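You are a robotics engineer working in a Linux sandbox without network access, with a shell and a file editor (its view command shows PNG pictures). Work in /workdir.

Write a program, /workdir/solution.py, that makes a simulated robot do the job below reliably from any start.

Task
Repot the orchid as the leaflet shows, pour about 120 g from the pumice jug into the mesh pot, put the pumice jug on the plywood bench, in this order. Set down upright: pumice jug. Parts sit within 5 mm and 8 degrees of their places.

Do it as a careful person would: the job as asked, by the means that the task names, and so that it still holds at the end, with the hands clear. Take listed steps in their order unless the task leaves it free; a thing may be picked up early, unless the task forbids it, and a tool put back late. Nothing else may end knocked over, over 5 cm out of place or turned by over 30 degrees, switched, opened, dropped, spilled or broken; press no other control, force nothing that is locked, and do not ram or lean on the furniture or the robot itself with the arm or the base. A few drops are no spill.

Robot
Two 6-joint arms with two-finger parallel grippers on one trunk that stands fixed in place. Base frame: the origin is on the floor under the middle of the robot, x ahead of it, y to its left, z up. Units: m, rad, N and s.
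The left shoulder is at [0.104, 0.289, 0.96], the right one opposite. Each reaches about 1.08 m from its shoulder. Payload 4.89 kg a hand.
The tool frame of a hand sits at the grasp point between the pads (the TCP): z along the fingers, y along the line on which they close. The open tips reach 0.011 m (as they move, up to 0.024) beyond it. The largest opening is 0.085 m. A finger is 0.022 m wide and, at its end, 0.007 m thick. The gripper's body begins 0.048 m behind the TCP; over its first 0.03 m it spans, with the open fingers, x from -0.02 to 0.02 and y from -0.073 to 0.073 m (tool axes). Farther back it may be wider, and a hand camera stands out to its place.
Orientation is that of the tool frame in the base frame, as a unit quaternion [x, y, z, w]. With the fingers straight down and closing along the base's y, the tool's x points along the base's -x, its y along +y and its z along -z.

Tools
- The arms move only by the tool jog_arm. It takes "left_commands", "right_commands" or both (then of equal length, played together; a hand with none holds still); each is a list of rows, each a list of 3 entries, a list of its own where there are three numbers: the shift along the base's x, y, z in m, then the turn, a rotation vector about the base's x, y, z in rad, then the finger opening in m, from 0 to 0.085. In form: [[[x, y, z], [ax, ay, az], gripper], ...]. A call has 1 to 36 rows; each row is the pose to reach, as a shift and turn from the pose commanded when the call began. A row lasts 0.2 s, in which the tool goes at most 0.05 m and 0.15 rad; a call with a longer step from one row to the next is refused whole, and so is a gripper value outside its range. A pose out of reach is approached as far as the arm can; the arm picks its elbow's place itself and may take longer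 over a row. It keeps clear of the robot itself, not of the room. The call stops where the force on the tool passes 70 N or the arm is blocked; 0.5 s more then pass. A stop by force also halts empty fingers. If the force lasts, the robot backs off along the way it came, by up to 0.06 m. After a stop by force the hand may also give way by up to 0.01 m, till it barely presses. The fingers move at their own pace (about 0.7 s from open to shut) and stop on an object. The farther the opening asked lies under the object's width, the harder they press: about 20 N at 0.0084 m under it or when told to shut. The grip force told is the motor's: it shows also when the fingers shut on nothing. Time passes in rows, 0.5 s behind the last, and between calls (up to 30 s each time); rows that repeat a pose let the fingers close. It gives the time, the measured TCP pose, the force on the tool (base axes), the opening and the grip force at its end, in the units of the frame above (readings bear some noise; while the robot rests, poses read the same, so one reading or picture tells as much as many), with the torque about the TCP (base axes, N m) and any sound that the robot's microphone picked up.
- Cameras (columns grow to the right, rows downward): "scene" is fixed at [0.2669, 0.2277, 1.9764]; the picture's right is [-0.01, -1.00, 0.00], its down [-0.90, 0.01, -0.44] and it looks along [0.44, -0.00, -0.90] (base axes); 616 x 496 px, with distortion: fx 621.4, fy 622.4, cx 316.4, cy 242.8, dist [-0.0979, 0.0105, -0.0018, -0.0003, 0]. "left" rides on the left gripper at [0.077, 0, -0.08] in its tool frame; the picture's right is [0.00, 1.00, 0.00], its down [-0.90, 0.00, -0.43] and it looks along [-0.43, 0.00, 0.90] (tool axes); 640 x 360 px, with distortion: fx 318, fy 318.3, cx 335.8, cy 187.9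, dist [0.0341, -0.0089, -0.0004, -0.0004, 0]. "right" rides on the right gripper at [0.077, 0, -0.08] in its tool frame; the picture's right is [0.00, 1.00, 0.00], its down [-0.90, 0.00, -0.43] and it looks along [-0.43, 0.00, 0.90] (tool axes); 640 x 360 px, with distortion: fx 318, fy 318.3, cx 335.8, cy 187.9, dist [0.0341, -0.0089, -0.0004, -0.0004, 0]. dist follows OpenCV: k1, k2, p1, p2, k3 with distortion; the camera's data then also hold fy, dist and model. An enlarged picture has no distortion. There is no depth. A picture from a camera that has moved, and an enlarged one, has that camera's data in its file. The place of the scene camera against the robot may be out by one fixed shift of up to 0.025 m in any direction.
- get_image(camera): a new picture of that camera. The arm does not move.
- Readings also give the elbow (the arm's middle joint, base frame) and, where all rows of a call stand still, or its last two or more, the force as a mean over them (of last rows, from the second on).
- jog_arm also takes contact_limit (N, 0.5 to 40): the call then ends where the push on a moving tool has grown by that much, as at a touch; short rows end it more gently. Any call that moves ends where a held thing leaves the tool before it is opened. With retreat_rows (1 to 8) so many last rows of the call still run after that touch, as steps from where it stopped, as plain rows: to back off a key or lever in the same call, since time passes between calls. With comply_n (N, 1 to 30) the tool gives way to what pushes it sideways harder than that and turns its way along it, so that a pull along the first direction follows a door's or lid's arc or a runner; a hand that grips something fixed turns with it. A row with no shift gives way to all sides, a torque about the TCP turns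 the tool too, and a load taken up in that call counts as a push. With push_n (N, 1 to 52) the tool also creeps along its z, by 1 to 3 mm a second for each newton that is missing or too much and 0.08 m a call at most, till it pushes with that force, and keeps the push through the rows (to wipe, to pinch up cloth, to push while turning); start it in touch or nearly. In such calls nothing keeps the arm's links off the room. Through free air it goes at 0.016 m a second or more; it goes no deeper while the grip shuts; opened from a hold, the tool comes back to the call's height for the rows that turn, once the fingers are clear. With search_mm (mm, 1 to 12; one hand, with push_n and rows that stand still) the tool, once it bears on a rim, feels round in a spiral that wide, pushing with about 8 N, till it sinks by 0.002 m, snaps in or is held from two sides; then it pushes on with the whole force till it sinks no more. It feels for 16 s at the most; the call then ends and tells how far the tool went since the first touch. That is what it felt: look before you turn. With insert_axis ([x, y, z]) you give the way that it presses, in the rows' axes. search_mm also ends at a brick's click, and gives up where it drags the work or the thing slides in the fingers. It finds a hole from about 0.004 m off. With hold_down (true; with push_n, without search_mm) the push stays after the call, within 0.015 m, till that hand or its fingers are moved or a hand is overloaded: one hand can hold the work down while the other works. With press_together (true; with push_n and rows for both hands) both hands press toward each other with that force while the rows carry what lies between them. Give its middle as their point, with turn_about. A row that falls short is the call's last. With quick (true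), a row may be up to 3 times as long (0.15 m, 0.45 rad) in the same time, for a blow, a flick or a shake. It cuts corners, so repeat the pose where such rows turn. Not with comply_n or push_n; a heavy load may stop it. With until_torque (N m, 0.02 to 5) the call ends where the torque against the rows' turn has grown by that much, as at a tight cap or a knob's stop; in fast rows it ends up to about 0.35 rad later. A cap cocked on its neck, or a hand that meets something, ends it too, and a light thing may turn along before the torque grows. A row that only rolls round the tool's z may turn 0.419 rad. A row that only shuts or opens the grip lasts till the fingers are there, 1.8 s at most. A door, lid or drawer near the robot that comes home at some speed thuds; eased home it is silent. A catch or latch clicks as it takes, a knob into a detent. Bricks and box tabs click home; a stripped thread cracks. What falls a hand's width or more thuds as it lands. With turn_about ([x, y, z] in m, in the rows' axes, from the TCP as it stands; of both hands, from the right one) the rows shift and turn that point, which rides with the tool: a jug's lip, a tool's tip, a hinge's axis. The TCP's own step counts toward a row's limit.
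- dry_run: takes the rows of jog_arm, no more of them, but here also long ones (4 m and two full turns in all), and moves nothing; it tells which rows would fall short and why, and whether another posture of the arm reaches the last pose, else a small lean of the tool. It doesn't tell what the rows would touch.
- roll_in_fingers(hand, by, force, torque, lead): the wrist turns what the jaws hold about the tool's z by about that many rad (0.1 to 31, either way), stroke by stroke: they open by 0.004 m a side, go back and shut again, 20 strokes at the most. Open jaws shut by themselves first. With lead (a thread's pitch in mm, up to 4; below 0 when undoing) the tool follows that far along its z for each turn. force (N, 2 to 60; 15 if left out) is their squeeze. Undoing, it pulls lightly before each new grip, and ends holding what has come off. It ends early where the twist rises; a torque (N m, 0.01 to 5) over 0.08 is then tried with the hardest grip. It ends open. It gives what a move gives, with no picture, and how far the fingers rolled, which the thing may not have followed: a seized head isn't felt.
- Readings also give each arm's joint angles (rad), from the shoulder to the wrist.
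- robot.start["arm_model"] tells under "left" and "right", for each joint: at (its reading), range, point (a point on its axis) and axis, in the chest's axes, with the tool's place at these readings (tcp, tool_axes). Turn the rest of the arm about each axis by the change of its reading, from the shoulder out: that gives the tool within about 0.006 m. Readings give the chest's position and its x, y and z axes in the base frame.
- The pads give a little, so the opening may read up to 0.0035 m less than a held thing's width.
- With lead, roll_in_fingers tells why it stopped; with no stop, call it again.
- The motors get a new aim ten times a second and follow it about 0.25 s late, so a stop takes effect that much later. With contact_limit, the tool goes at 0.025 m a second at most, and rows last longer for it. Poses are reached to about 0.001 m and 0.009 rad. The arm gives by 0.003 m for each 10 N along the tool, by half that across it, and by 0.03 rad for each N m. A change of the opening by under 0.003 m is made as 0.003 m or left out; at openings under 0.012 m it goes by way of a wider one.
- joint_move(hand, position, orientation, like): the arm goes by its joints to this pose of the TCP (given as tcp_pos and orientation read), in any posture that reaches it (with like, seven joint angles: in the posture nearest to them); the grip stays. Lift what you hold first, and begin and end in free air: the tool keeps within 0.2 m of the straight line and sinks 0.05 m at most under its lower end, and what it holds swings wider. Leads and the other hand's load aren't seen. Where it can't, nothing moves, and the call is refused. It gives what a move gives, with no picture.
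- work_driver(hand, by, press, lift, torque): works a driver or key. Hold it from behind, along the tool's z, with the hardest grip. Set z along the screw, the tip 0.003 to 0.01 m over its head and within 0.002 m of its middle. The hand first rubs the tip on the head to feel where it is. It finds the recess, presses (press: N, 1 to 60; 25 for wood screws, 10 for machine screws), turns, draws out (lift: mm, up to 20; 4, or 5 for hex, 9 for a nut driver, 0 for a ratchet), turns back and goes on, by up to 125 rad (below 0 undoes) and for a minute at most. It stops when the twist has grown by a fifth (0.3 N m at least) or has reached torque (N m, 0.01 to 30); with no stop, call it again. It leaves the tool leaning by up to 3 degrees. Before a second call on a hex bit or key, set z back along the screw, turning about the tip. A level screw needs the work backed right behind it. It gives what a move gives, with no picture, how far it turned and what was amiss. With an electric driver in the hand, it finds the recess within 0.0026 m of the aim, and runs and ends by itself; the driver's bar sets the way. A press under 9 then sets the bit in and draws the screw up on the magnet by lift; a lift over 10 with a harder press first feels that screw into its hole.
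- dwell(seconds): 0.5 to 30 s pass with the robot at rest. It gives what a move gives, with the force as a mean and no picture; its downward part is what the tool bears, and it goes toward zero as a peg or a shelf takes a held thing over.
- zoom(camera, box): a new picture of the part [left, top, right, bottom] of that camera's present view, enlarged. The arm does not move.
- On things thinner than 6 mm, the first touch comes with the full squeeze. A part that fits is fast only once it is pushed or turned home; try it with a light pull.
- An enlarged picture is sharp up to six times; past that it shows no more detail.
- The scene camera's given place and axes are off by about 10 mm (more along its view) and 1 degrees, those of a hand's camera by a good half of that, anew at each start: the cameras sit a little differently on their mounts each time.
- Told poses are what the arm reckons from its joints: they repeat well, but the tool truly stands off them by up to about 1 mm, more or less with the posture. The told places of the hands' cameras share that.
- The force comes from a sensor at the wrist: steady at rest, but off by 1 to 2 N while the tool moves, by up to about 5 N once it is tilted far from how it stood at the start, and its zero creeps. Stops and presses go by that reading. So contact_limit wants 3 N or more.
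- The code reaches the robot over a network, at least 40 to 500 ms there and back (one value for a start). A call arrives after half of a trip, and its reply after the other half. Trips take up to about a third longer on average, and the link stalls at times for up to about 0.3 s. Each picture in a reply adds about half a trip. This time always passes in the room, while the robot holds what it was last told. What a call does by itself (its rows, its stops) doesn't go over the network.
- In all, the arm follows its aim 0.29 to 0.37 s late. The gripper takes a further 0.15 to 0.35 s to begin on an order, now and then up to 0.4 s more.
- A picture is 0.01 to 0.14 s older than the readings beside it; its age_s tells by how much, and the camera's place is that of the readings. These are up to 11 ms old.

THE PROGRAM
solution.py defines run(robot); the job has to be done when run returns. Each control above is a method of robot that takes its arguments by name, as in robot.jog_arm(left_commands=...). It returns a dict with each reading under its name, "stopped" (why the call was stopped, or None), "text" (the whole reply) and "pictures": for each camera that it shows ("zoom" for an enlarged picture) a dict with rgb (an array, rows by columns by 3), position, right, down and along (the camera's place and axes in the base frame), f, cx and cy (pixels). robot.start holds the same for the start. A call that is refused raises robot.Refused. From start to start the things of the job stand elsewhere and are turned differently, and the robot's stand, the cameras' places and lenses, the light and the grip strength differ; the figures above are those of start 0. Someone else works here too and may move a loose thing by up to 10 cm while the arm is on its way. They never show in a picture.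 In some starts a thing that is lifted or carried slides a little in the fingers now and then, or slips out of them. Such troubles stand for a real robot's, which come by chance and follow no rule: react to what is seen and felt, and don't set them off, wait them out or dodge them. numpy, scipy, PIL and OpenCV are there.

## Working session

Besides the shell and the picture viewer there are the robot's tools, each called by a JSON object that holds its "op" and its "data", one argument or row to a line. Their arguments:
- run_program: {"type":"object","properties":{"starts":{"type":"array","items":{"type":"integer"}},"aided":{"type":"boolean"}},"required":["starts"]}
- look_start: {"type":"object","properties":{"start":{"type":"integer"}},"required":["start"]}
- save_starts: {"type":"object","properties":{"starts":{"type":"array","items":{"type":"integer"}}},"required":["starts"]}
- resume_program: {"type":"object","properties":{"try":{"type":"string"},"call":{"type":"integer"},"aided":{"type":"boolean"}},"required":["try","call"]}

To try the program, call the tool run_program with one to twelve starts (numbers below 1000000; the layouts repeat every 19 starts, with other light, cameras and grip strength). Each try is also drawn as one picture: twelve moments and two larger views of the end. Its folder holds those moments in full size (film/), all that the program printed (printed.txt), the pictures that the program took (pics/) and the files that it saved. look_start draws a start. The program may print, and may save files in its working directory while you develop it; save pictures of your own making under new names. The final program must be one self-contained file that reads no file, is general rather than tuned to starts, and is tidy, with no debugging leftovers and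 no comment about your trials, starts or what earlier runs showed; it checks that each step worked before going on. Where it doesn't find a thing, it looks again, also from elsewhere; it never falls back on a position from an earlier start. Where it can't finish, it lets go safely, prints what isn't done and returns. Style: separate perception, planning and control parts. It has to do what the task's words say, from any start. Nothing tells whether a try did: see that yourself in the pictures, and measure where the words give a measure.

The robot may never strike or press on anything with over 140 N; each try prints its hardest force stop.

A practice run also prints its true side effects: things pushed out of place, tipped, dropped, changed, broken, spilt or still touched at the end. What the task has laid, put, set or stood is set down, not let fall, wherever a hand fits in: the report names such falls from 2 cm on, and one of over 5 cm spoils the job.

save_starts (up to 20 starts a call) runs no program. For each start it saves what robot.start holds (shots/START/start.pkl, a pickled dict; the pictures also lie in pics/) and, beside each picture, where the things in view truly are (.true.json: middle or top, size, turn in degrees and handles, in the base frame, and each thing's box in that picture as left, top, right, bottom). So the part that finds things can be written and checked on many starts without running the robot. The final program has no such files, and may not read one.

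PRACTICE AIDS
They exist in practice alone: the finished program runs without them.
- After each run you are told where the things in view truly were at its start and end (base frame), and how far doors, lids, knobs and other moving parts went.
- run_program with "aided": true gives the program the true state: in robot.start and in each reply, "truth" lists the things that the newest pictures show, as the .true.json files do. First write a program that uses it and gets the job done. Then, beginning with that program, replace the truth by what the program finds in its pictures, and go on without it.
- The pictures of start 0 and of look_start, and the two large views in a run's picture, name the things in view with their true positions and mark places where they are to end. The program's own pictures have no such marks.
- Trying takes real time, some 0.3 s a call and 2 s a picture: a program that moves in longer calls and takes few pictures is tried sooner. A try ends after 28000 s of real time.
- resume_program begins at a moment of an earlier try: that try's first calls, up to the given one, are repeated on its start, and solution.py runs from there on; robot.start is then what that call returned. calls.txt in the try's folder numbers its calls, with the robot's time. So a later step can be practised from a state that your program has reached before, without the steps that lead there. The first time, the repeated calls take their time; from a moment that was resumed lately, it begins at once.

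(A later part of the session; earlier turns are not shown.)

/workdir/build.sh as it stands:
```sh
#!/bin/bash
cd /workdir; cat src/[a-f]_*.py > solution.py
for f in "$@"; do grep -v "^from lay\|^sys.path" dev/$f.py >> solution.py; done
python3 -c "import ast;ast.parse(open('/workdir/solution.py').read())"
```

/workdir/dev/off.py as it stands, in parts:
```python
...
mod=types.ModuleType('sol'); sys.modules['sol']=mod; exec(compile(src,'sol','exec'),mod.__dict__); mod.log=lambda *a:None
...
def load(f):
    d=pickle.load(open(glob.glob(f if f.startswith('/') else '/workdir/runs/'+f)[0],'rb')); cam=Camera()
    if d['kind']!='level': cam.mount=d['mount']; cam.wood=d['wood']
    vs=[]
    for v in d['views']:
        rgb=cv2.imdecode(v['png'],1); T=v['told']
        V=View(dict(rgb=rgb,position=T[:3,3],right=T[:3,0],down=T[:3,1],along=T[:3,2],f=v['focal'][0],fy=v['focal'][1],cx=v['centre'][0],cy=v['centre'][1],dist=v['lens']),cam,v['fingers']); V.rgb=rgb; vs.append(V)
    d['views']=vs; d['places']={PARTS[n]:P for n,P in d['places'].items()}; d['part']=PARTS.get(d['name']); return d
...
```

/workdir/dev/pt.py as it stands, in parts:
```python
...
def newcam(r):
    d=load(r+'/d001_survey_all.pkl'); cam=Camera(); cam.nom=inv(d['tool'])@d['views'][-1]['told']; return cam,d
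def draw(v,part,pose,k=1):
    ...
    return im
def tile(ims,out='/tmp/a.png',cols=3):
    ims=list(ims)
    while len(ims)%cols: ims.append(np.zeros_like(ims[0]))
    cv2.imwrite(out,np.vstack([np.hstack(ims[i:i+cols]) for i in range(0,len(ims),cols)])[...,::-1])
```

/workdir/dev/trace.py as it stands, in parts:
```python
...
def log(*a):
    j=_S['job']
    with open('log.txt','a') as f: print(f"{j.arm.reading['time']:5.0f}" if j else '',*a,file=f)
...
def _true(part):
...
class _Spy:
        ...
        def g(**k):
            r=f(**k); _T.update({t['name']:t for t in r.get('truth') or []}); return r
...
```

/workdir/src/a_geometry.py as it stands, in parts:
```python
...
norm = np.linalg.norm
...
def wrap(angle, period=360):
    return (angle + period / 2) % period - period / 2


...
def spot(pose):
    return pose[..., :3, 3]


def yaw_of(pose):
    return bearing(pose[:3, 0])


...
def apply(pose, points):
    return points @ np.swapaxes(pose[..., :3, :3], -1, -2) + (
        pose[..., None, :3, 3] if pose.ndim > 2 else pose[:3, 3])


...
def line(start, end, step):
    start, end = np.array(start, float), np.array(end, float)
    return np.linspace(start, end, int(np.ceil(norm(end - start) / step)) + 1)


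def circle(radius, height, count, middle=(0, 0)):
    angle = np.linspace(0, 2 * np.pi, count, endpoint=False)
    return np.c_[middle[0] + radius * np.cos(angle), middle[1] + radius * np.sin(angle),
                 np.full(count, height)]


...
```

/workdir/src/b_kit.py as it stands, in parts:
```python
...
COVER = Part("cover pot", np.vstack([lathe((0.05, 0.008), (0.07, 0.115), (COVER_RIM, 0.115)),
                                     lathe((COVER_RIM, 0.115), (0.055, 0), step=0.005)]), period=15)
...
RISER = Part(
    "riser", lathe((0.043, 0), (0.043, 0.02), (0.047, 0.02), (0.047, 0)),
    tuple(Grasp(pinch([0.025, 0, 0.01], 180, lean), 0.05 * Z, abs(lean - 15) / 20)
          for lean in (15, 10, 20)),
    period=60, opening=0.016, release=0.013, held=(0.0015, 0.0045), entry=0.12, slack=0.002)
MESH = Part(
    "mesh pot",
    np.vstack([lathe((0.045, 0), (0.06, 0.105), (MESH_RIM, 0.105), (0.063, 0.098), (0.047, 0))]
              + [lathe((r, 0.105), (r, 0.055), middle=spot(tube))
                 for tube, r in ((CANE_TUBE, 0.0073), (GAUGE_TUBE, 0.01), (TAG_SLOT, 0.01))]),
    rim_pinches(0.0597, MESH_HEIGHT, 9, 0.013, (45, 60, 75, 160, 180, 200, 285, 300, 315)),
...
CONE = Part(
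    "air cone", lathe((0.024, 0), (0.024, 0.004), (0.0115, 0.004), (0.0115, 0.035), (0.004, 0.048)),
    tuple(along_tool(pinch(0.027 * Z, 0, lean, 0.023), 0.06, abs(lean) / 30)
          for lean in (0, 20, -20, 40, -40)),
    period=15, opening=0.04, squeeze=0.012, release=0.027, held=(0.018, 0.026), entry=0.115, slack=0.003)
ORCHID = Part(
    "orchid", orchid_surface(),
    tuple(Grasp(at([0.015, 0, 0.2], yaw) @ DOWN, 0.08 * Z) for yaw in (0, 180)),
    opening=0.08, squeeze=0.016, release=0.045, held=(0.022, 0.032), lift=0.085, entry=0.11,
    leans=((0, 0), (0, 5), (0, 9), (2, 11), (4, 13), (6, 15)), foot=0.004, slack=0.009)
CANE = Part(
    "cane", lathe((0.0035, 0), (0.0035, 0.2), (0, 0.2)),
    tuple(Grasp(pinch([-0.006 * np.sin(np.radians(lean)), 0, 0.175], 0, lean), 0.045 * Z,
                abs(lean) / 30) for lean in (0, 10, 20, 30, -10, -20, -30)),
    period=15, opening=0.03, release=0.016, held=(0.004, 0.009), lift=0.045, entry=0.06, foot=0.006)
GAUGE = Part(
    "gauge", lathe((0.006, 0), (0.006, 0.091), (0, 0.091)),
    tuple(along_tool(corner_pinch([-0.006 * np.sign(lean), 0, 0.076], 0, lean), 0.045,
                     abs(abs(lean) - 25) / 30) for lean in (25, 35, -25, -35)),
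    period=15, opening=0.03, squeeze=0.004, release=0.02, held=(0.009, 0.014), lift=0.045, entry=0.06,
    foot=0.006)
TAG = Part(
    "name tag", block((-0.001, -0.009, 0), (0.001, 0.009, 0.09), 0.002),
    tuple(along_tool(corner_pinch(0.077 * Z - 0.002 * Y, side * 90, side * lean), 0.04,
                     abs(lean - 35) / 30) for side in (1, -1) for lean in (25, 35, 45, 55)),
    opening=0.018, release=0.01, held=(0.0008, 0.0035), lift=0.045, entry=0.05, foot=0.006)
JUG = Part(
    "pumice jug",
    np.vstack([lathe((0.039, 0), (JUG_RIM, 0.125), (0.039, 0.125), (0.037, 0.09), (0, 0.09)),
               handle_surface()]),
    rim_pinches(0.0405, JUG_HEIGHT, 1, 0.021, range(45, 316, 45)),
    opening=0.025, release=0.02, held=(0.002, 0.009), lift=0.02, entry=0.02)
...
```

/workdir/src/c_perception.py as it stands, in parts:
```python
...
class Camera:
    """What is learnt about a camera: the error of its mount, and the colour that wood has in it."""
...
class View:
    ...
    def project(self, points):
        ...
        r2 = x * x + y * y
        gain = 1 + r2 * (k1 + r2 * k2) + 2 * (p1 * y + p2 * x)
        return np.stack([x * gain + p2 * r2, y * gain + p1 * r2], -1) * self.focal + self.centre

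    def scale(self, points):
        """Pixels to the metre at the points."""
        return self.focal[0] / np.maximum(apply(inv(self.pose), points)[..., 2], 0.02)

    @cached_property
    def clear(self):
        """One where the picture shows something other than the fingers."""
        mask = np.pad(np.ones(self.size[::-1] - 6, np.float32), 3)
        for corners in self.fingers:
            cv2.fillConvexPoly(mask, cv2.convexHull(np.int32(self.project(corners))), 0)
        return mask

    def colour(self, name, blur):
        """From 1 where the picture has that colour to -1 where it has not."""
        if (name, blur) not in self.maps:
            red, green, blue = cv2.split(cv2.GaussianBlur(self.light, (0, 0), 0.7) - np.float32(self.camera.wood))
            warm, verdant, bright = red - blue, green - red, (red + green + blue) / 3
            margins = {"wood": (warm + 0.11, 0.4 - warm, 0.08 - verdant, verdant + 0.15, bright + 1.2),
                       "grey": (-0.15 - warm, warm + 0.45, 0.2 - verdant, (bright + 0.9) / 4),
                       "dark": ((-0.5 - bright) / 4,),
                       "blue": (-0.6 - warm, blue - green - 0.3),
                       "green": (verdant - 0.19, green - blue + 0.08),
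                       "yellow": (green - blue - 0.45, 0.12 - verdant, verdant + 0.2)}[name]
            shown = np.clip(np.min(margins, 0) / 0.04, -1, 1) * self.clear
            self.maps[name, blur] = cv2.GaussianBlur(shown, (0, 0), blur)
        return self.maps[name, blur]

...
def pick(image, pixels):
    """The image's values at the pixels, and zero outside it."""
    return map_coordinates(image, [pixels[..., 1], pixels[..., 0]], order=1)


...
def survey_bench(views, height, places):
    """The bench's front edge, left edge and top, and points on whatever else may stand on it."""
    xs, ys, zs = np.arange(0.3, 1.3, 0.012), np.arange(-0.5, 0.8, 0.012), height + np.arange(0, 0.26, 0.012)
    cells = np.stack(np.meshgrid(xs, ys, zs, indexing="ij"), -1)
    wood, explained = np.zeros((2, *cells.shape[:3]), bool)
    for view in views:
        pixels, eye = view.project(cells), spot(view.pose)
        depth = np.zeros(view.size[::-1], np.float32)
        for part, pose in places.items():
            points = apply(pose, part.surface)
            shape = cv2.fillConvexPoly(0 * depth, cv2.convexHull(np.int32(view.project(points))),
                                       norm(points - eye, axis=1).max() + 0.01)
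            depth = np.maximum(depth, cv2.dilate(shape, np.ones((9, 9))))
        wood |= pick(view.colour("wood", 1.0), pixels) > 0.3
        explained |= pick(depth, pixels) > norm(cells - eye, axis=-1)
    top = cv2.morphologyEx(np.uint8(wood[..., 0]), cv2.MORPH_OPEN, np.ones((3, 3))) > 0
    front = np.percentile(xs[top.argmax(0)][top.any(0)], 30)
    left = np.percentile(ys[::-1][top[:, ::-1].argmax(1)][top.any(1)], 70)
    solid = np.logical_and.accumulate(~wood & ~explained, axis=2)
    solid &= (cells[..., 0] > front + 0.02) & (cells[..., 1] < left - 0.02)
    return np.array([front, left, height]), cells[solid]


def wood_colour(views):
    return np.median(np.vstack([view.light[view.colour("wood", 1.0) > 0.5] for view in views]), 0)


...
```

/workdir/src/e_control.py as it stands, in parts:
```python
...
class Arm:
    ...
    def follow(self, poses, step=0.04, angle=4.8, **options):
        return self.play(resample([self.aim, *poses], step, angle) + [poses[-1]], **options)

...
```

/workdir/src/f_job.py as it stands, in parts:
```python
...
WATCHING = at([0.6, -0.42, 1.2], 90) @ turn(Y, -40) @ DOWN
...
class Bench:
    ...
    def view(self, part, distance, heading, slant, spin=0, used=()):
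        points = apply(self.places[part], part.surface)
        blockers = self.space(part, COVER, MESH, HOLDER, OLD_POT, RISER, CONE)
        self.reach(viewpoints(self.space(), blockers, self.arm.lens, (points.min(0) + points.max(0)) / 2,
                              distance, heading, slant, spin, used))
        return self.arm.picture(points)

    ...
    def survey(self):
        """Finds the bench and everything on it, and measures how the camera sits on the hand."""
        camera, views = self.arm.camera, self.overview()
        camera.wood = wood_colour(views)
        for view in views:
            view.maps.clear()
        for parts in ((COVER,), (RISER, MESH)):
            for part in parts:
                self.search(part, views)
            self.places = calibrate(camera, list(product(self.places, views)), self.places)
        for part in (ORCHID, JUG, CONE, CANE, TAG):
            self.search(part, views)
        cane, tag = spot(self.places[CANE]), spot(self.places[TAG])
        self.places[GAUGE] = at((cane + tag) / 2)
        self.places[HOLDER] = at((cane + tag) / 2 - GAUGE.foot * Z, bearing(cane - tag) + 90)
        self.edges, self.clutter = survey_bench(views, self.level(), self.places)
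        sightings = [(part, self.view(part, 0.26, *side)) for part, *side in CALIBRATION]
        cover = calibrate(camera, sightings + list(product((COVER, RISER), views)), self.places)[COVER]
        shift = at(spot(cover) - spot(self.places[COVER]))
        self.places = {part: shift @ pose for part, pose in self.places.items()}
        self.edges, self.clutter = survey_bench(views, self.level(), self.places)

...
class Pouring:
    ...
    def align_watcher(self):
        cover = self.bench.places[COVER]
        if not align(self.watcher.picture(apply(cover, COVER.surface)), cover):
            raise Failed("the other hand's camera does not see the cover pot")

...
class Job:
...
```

View /tmp/b.png

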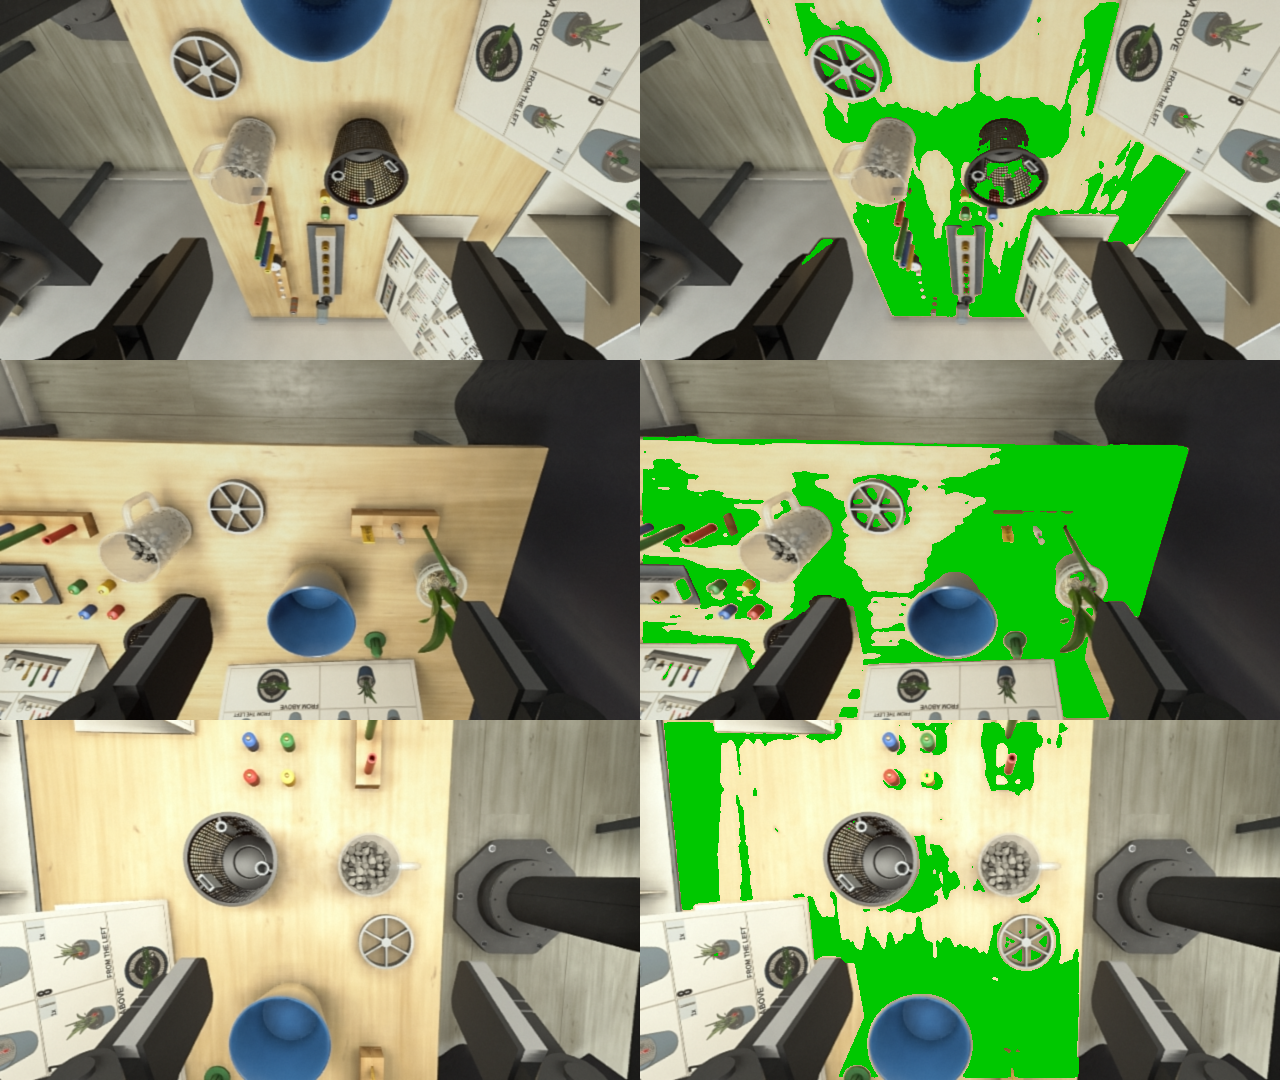

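```bash
cd /workdir/dev; cat > t1.py <<'E'
from off import *
fs=[f for f in sorted(glob.glob('/workdir/runs/*/d001_survey*')) if int(f.split('/')[3][:3])>=28]
seen={}
for f in fs: seen[int(f.split('/')[3].split('start')[1])]=f
print(sorted(seen))
bins=np.log(np.array([40,70,100,130,160,180,200,215,230,245,260])+8)
for s,f in sorted(seen.items()):
    try: d=load(f); c=load(f.replace('d001_survey','d002_calib'))
    except Exception as e: print(s,e); continue
    C=spot(c['places'][COVER]); 
    pts=np.array([C+(x,y,0) for x in np.arange(-0.24,0.1,0.004) for y in np.arange(-0.36,0.3,0.004)])
    L=[]
    for v in d['views']:
        v.camera.mount=c['mount']; m=v.clear.copy()
        for p,P in c['places'].items():
            cv2.fillConvexPoly(m,cv2.convexHull(np.int32(v.project(apply(P,p.surface)))),0)
        m=cv2.erode(m,np.ones((13,13))); px=v.project(pts); ok=pick(m,px)>0.99
        sm=cv2.GaussianBlur(v.light,(0,0),0.7)
        L.append(np.stack([pick(sm[...,k],px[ok]) for k in range(3)],1))
    L=np.vstack(L); b=L.mean(1); w=L[:,0]-L[:,2]; g=L[:,1]-L[:,0]
    row=''
    for lo,hi in zip(bins,bins[1:]):
        k=(b>=lo)&(b<hi); row+=(' %4.2f/%5.2f'%(np.median(w[k]),np.median(g[k])) if k.sum()>150 else '     -     ')
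    print('%4d'%s,row)
E
python3 t1.py
```

```text
[100, 101, 102, 103, 104, 105, 106, 107, 108, 109, 110, 111, 114, 115, 116, 117, 118, 119, 121, 123, 136]
100 'mount'
 101      -      0.56/-0.23 0.54/-0.22 0.48/-0.20 0.44/-0.18 0.38/-0.15     -          -          -          -     
102 'mount'
 103      -      0.42/-0.15 0.46/-0.15 0.42/-0.14 0.37/-0.13 0.37/-0.13 0.36/-0.12     -          -          -     
104 'mount'
 105      -          -      0.53/-0.20 0.51/-0.18 0.49/-0.18 0.45/-0.17 0.42/-0.15 0.33/-0.07 0.25/-0.02     -     
106 'mount'
107 'mount'
108 'mount'
109 'mount'
 110      -      0.49/-0.19 0.46/-0.17 0.41/-0.16 0.38/-0.15     -          -          -          -          -     
111 'mount'
 114      -      0.44/-0.15 0.45/-0.15 0.40/-0.14 0.37/-0.13 0.35/-0.12     -          -          -          -     
 115      -      0.48/-0.18 0.49/-0.17 0.43/-0.16 0.40/-0.15 0.37/-0.13     -          -          -          -     
 116      -          -      0.48/-0.14 0.46/-0.14 0.42/-0.12 0.36/-0.09 0.32/-0.08 0.29/-0.06 0.21/-0.02     -     
117 'mount'
 118      -      0.54/-0.21 0.54/-0.20 0.51/-0.19 0.46/-0.18 0.43/-0.16 0.37/-0.13     -          -          -     
 119      -      0.40/-0.14 0.41/-0.14 0.37/-0.12 0.34/-0.12 0.33/-0.11     -          -          -          -     
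 121      -      0.52/-0.21 0.53/-0.20 0.50/-0.19 0.46/-0.18 0.44/-0.17     -          -          -          -     
 123      -      0.43/-0.11 0.39/-0.09 0.35/-0.08 0.34/-0.08 0.31/-0.07     -          -          -          -     
 136      -      0.51/-0.17 0.48/-0.15 0.44/-0.14 0.41/-0.14     -          -          -          -          -     
```

```bash
cd /workdir; python3 - <<'E'
p='src/c_perception.py'; s=open(p).read()
s=s.replace('''    def colour(self, name, blur):
        """From 1 where the picture has that colour to -1 where it has not."""
        if (name, blur) not in self.maps:
            red, green, blue = cv2.split(cv2.GaussianBlur(self.light, (0, 0), 0.7) - np.float32(self.camera.wood))
''','''    @cached_property
    def tones(self):
        """The picture with the colour given back that its bright parts have lost."""
        smooth = cv2.GaussianBlur(self.light, (0, 0), 0.7)
        grey = smooth.mean(-1, keepdims=True)
        return grey + (smooth - grey) / np.interp(np.exp(grey), (170, 215, 245), (1, 0.8, 0.5))

    def colour(self, name, blur):
        """From 1 where the picture has that colour to -1 where it has not."""
        if (name, blur) not in self.maps:
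            red, green, blue = cv2.split(np.float32(self.tones - self.camera.wood))
''')
s=s.replace('''np.vstack([view.light[view.colour("wood", 1.0) > 0.5]''','''np.vstack([view.tones[view.colour("wood", 1.0) > 0.5]''')
s=s.replace('''    wood, explained = np.zeros((2, *cells.shape[:3]), bool)
''','''    wood, explained = np.zeros((2, *cells.shape[:3]), bool)
    other = np.zeros(wood.shape)
''')
s=s.replace('''        wood |= pick(view.colour("wood", 1.0), pixels) > 0.3
''','''        shown = pick(view.colour("wood", 1.0), pixels)
        wood |= shown > 0.3
        other += shown < -0.3
''')
s=s.replace('''    solid = np.logical_and.accumulate(~wood & ~explained, axis=2)
''','''    unknown = ~wood & ~explained
    raised = np.logical_or.accumulate((unknown & (other >= NV) & (zs < height + HZ))[..., ::-1], axis=2)[..., ::-1]
    solid = np.logical_and.accumulate(unknown | raised, axis=2)
''')
s+="\nNV=3;HZ=0.07\n"
open(p,'w').write(s)
E
cd dev; cat > t1.py <<'E'
from off import *
mod.NV=int(sys.argv[1]); mod.HZ=float(sys.argv[2])
ims=[]
for f in sorted(glob.glob('/workdir/runs/04[23]*/d001*'))+glob.glob('/workdir/runs/*105/d001*')[-1:]:
    d=load(f); c=load(f.replace('d001_survey','d002_calib')); V=d['views']; cam=V[0].camera; cam.wood=Camera().wood; cam.wood=wood_colour(V); cam.mount=c['mount']
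    for v in V: v.maps.clear()
    C=spot(c['places'][COVER]); e,cl=survey_bench(V,C[2],c['places'])
    im=np.full((330,400,3),255,np.uint8)
    px=lambda p:(int((0.7-p[1])*330),int((1.3-p[0])*330))
    for p in sorted(cl,key=lambda p:p[2]):
        h=min(1,(p[2]-C[2])/0.25); x,y=px(p); cv2.rectangle(im,(x-2,y-2),(x+1,y+1),(int(255*(1-h)),0,int(255*h)),-1)
    for part,P in c['places'].items():
        for p in apply(P,part.surface[::25]): cv2.circle(im,px(p),1,(0,160,0),-1)
    for k in range(5): cv2.circle(im,px(C+(-0.13,-0.415-0.052*k,0)),6,(0,0,0),1)
    cv2.line(im,px((e[0],0.7)),px((e[0],-0.6)),(0,0,0)); cv2.putText(im,f.split('/')[3][-3:],(5,320),0,0.7,(0,0,0))
    ims.append(im); print(f.split('/')[3],(e-C)*1000,np.exp(cam.wood))
cv2.imwrite('/tmp/a.png',np.vstack([np.hstack(ims[i:i+4]) for i in (0,4,8)]))
E
python3 t1.py 3 0.07
```

```text
042_start101 [-268.2  371.6    0. ] [180.2 146.2 109. ]
042_start103 [-260.4  379.     0. ] [199.8 174.7 133.9]
042_start110 [-266.5  378.6    0. ] [174.  147.3 112.7]
042_start114 [-267.3  378.3    0. ] [198.  172.7 133.1]
043_start115 [-264.3  367.     0. ] [191.4 163.  123.5]
043_start116 [-263.4  370.5    0. ] [207.9 182.  134.3]
043_start118 [-262.4  379.3    0. ] [208.4 172.8 129. ]
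043_start119 [-264.5  370.2    0. ] [194.1 171.  133.2]
043_start121 [-259.8  371.3    0. ] [199.9 164.8 122.2]
043_start123 [-260.1  369.7    0. ] [130.3 116.2  84. ]
043_start136 [-262.1  371.1    0. ] [173.7 150.3 110.3]
040_start105 [-180.  165.    0.] [185.8 165.  123.4]
```

View /tmp/a.png

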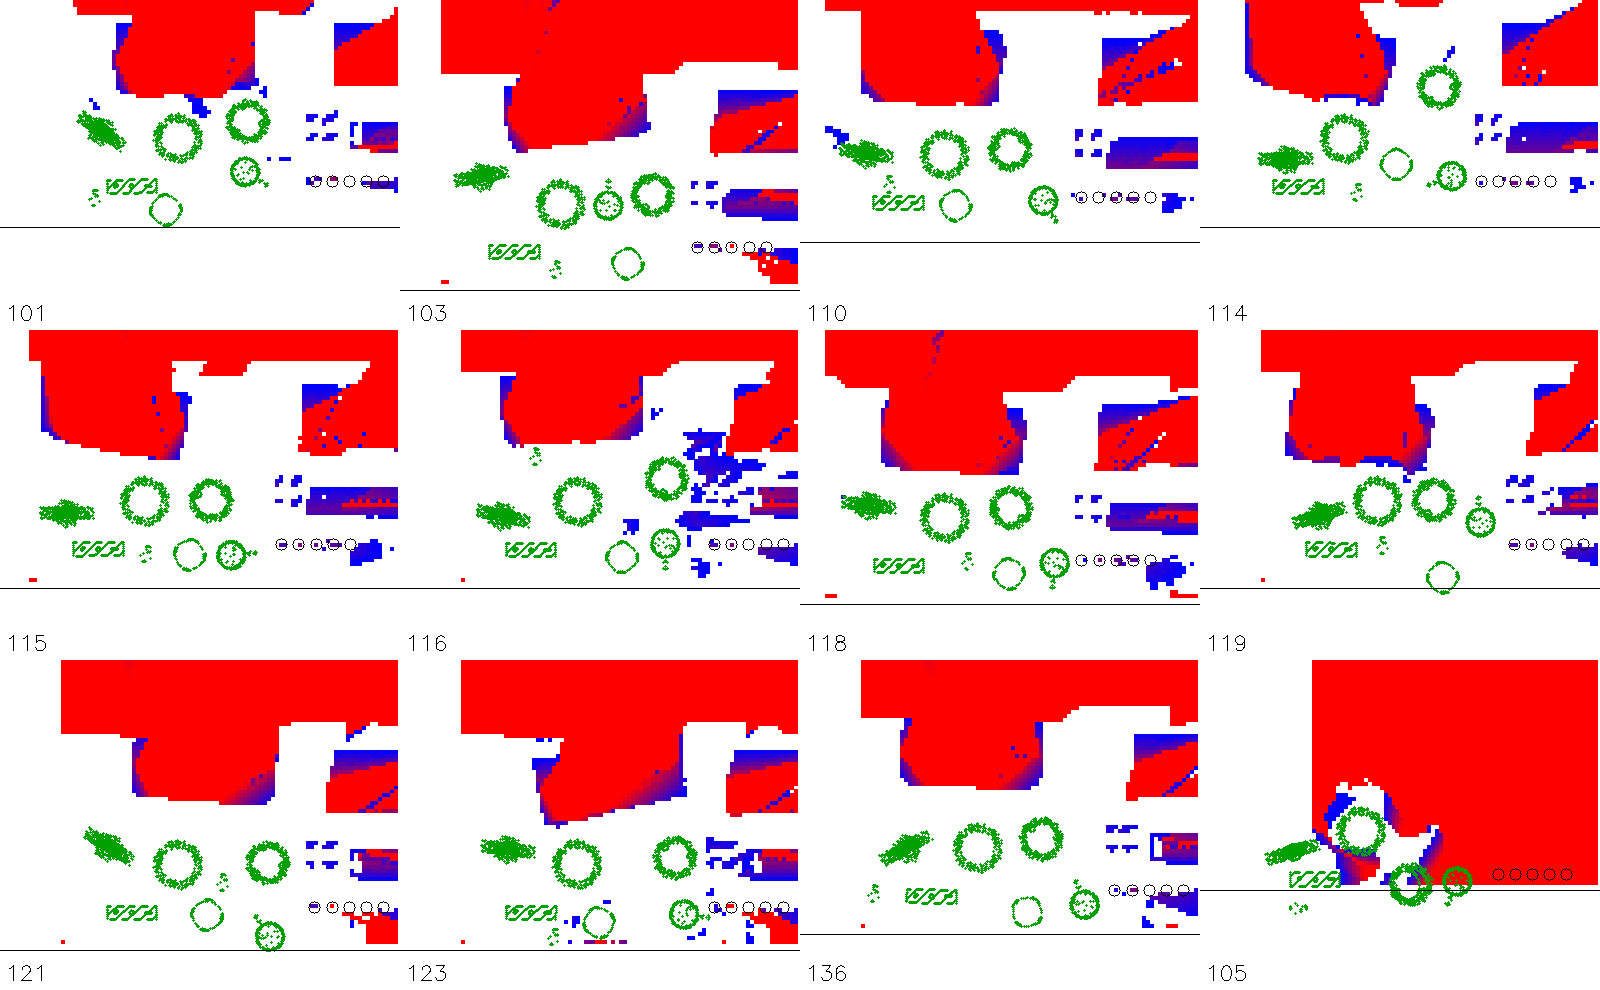

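```bash
cd /workdir; sed -i 's/(170, 215, 245), (1, 0.8, 0.5))/(150, 210, 245), (1, 0.8, 0.48))/' src/c_perception.py; cd dev; cat > t2.py <<'E'
from off import *
for f in sorted(glob.glob('/workdir/runs/04[23]*/d001*')):
    d=load(f); c=load(f.replace('d001_survey','d002_calib')); V=d['views']; cam=V[0].camera; cam.wood=Camera().wood; cam.mount=c['mount']
    refs=[]
    for _ in range(4):
        cam.wood=wood_colour(V); refs.append(cam.wood[0]-cam.wood[2])
        for v in V: v.maps.clear()
    C=spot(c['places'][COVER])
    pts=np.array([C+(x,y,0) for x in np.arange(-0.24,0.08,0.004) for y in np.arange(-0.36,0.3,0.004)])
    paper=np.array([C+(x,y,0.1) for x in np.arange(0.22,0.3,0.004) for y in np.arange(-0.05,0.1,0.004)])
    floor=np.array([C+(x,y,0) for x in np.arange(-0.4,-0.29,0.004) for y in np.arange(-0.36,0.2,0.004)])
    row=''
    for P3,q in ((pts,(1,5,50,99)),(paper,(50,90,98)),(floor,(50,98))):
        L=[]
        for v in V:
            m=v.clear.copy()
            for p,P in c['places'].items(): cv2.fillConvexPoly(m,cv2.convexHull(np.int32(v.project(apply(P,p.surface)))),0)
            m=cv2.erode(m,np.ones((13,13))); px=v.project(P3); ok=pick(m,px)>0.99
            L.append(np.stack([pick(v.tones[...,k],px[ok]) for k in range(3)],1))
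        L=np.vstack(L)-cam.wood; w=L[:,0]-L[:,2]; g=L[:,1]-L[:,0]
        row+=' | w '+' '.join('%5.2f'%x for x in np.percentile(w,q))+(' g '+' '.join('%5.2f'%x for x in np.percentile(g,(1,95,99))) if P3 is pts else '')
    print(f.split('/')[3][-3:],' '.join('%.2f'%r for r in refs),row)
E
python3 t2.py
```

```text
101 0.50 0.51 0.51 0.51  | w -0.08 -0.06 -0.01  0.09 g -0.02  0.03  0.05 | w -0.29 -0.28 -0.22 | w -0.25 -0.17
103 0.42 0.42 0.42 0.42  | w -0.09 -0.05  0.01  0.10 g -0.03  0.01  0.03 | w -0.30 -0.27 -0.24 | w -0.30 -0.26
110 0.43 0.43 0.43 0.43  | w -0.08 -0.06 -0.01  0.10 g -0.04  0.02  0.02 | w -0.30 -0.28 -0.22 | w -0.27 -0.19
114 0.42 0.42 0.42 0.42  | w -0.08 -0.05 -0.00  0.08 g -0.02  0.02  0.02 | w -0.31 -0.30 -0.26 | w -0.28 -0.20
115 0.45 0.45 0.45 0.45  | w -0.09 -0.05  0.00  0.09 g -0.03  0.02  0.03 | w -0.30 -0.28 -0.20 | w -0.28 -0.21
116 0.46 0.47 0.47 0.47  | w -0.17 -0.13 -0.01  0.07 g -0.02  0.10  0.12 | w -0.30 -0.26 -0.25 | w -0.31 -0.23
118 0.51 0.51 0.51 0.51  | w -0.08 -0.05 -0.00  0.07 g -0.02  0.03  0.04 | w -0.31 -0.30 -0.25 | w -0.31 -0.24
119 0.39 0.38 0.38 0.38  | w -0.08 -0.05  0.00  0.08 g -0.03  0.02  0.02 | w -0.32 -0.31 -0.29 | w -0.29 -0.21
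121 0.51 0.51 0.52 0.52  | w -0.09 -0.06 -0.00  0.08 g -0.02  0.02  0.03 | w -0.29 -0.27 -0.21 | w -0.30 -0.25
123 0.44 0.39 0.36 0.36  | w -0.07 -0.05  0.01  0.10 g -0.04  0.01  0.02 | w -0.29 -0.27 -0.06 | w -0.27 -0.24
136 0.45 0.46 0.46 0.46  | w -0.07 -0.05  0.00  0.09 g -0.03  0.01  0.02 | w -0.29 -0.27 -0.23 | w -0.28 -0.22
```

```bash
cd /workdir; python3 - <<'E'
p='src/c_perception.py'; s=open(p).read()
s=s.replace('"wood": (warm + 0.11, 0.4 - warm, 0.08 - verdant, verdant + 0.15, bright + 1.2)','"wood": (warm + 0.16, 0.4 - warm, 0.13 - verdant, verdant + 0.15, bright + 1.2)')
s=s.replace('''def wood_colour(views):
    return np.median(np.vstack([view.tones[view.colour("wood", 1.0) > 0.5] for view in views]), 0)
''','''def balance(camera, views):
    """Learns the colour that wood has in the camera, from views of the bench."""
    for _ in range(3):
        camera.wood = np.median(np.vstack([view.tones[view.colour("wood", 1.0) > 0.5] for view in views]), 0)
        for view in views:
            view.maps.clear()
''')
s=s.replace("(cells[..., 0] > front + 0.02) & (cells[..., 1] < left - 0.02)","(cells[..., 0] > front + 0.04) & (cells[..., 1] < left - 0.03)")
open(p,'w').write(s)
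p='src/f_job.py'; s=open(p).read()
s=s.replace('''        camera.wood = wood_colour(views)
        for view in views:
            view.maps.clear()
''','''        balance(camera, views)
''')
open(p,'w').write(s)
E
cd dev; sed -i "s/cam.wood=wood_colour(V)/balance(cam,V)/; s#+glob.glob('/workdir/runs/\*105/d001\*')\[-1:\]#+glob.glob('/workdir/runs/042*103/d001*')#" t1.py; python3 t1.py 3 0.07
```

```text
042_start101 [-280.2  371.6    0. ] [180.7 146.5 109.1]
042_start103 [-260.4  379.     0. ] [199.9 173.7 131.5]
042_start110 [-266.5  378.6    0. ] [173.1 146.6 112.2]
042_start114 [-279.3  378.3    0. ] [198.1 171.9 131.1]
043_start115 [-264.3  367.     0. ] [191.7 162.8 122.5]
043_start116 [-263.4  370.5    0. ] [229.5 203.3 146.5]
043_start118 [-262.4  379.3    0. ] [212.5 174.2 127.7]
043_start119 [-264.5  370.2    0. ] [191.5 168.8 131.3]
043_start121 [-259.8  371.3    0. ] [203.  166.3 121.9]
043_start123 [-260.1  369.7    0. ] [156.8 144.3 109.2]
043_start136 [-262.1  371.1    0. ] [172.9 149.7 109.8]
042_start103 [-260.4  379.     0. ] [199.9 173.7 131.5]
```

View /tmp/a.png

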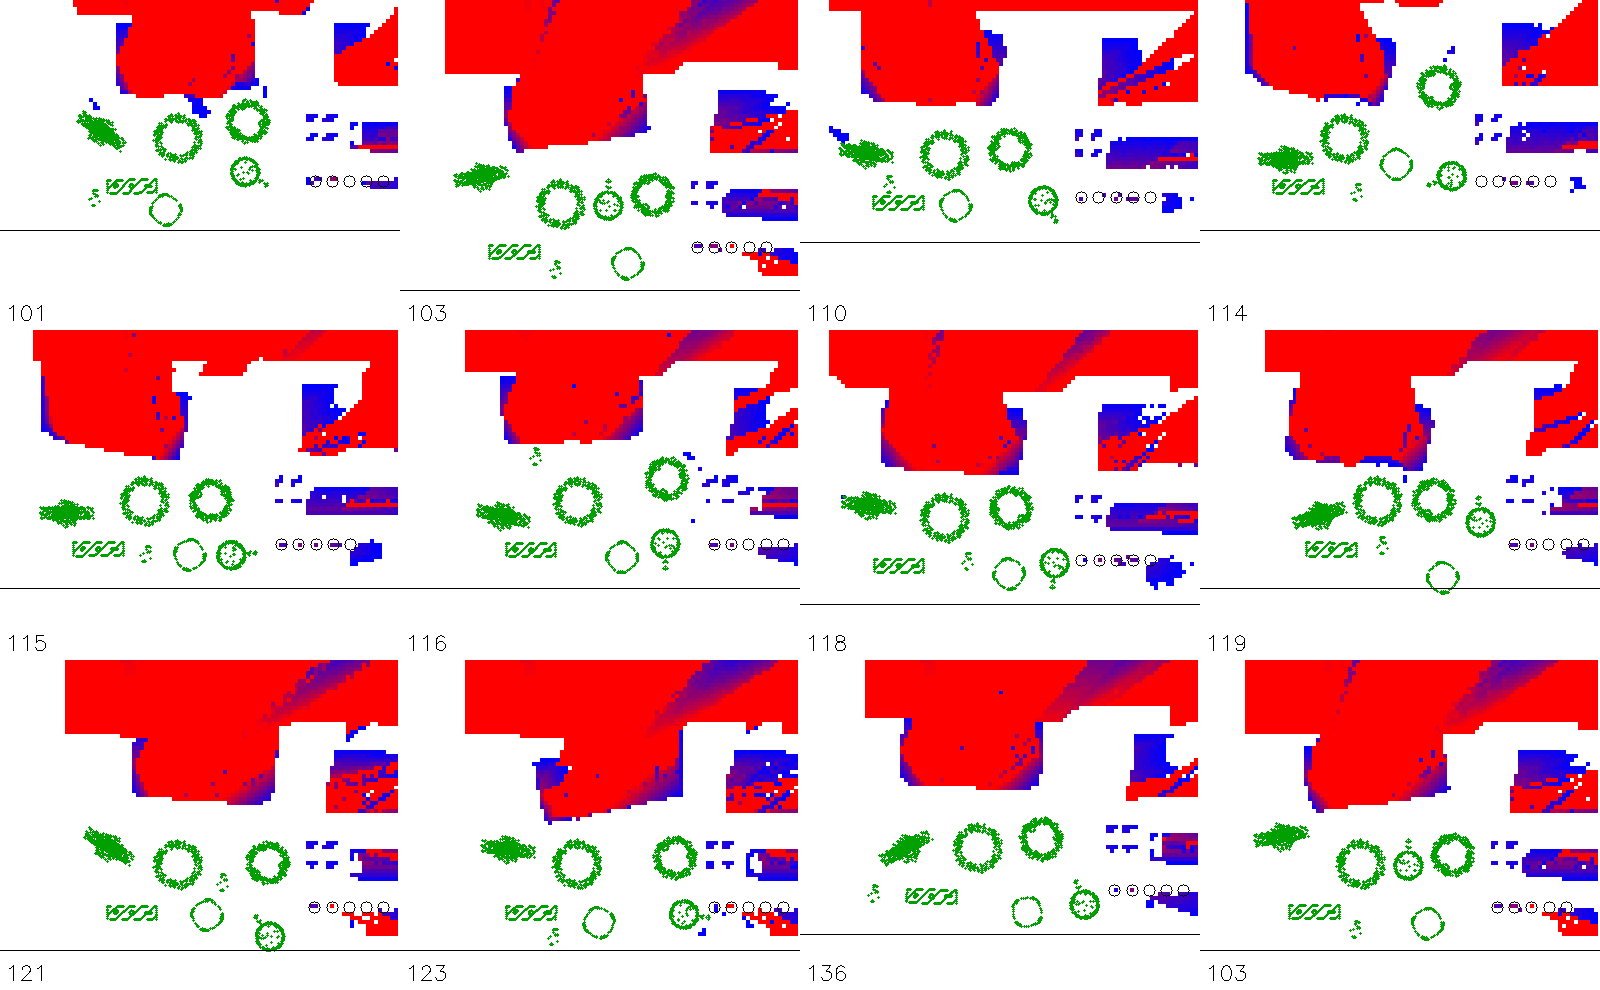

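```bash
cd /workdir; python3 - <<'E'
p='src/c_perception.py'; s=open(p).read()
s=s.replace("\nNV=3;HZ=0.07\n","")
s=s.replace('''    unknown = ~wood & ~explained
    raised = np.logical_or.accumulate((unknown & (other >= NV) & (zs < height + HZ))[..., ::-1], axis=2)[..., ::-1]
    solid = np.logical_and.accumulate(unknown | raised, axis=2)
''','''    unknown = ~wood & ~explained
    on_racks = unknown & (other >= 3) & (zs < height + 0.07)
    racks = np.logical_or.accumulate(on_racks[..., ::-1], axis=2)[..., ::-1]
    solid = np.logical_and.accumulate(unknown | racks, axis=2)
''')
s=s.replace('''    """The bench's front edge, left edge and top, and points on whatever else may stand on it."""''','''    """The bench's front edge, left edge and top, and points on whatever else may stand on it.

    Space is free where any view sees wood through it, but what bears something up is a wooden rack."""''')
open(p,'w').write(s)
E
cat > dev/x_survey.py <<'E'

def _only(j):
    j.watcher.follow([WATCHING]); j.bench.survey(); j.pouring.align_watcher()
    for p in (RISER,MESH,CONE,ORCHID,CANE,GAUGE,TAG,JUG):
        P=_true(p)
        if P is not None:
            e=(spot(j.bench.places[p])-spot(P))*1000; a=wrap(yaw_of(j.bench.places[p])-yaw_of(P),p.period)
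            if norm(e)>8 or (p.period>15 and abs(a)>10): print(p.name,e,round(a))
    return []
Job.run=_only
E
./build.sh trace x_survey
```

```text
(no output)
```

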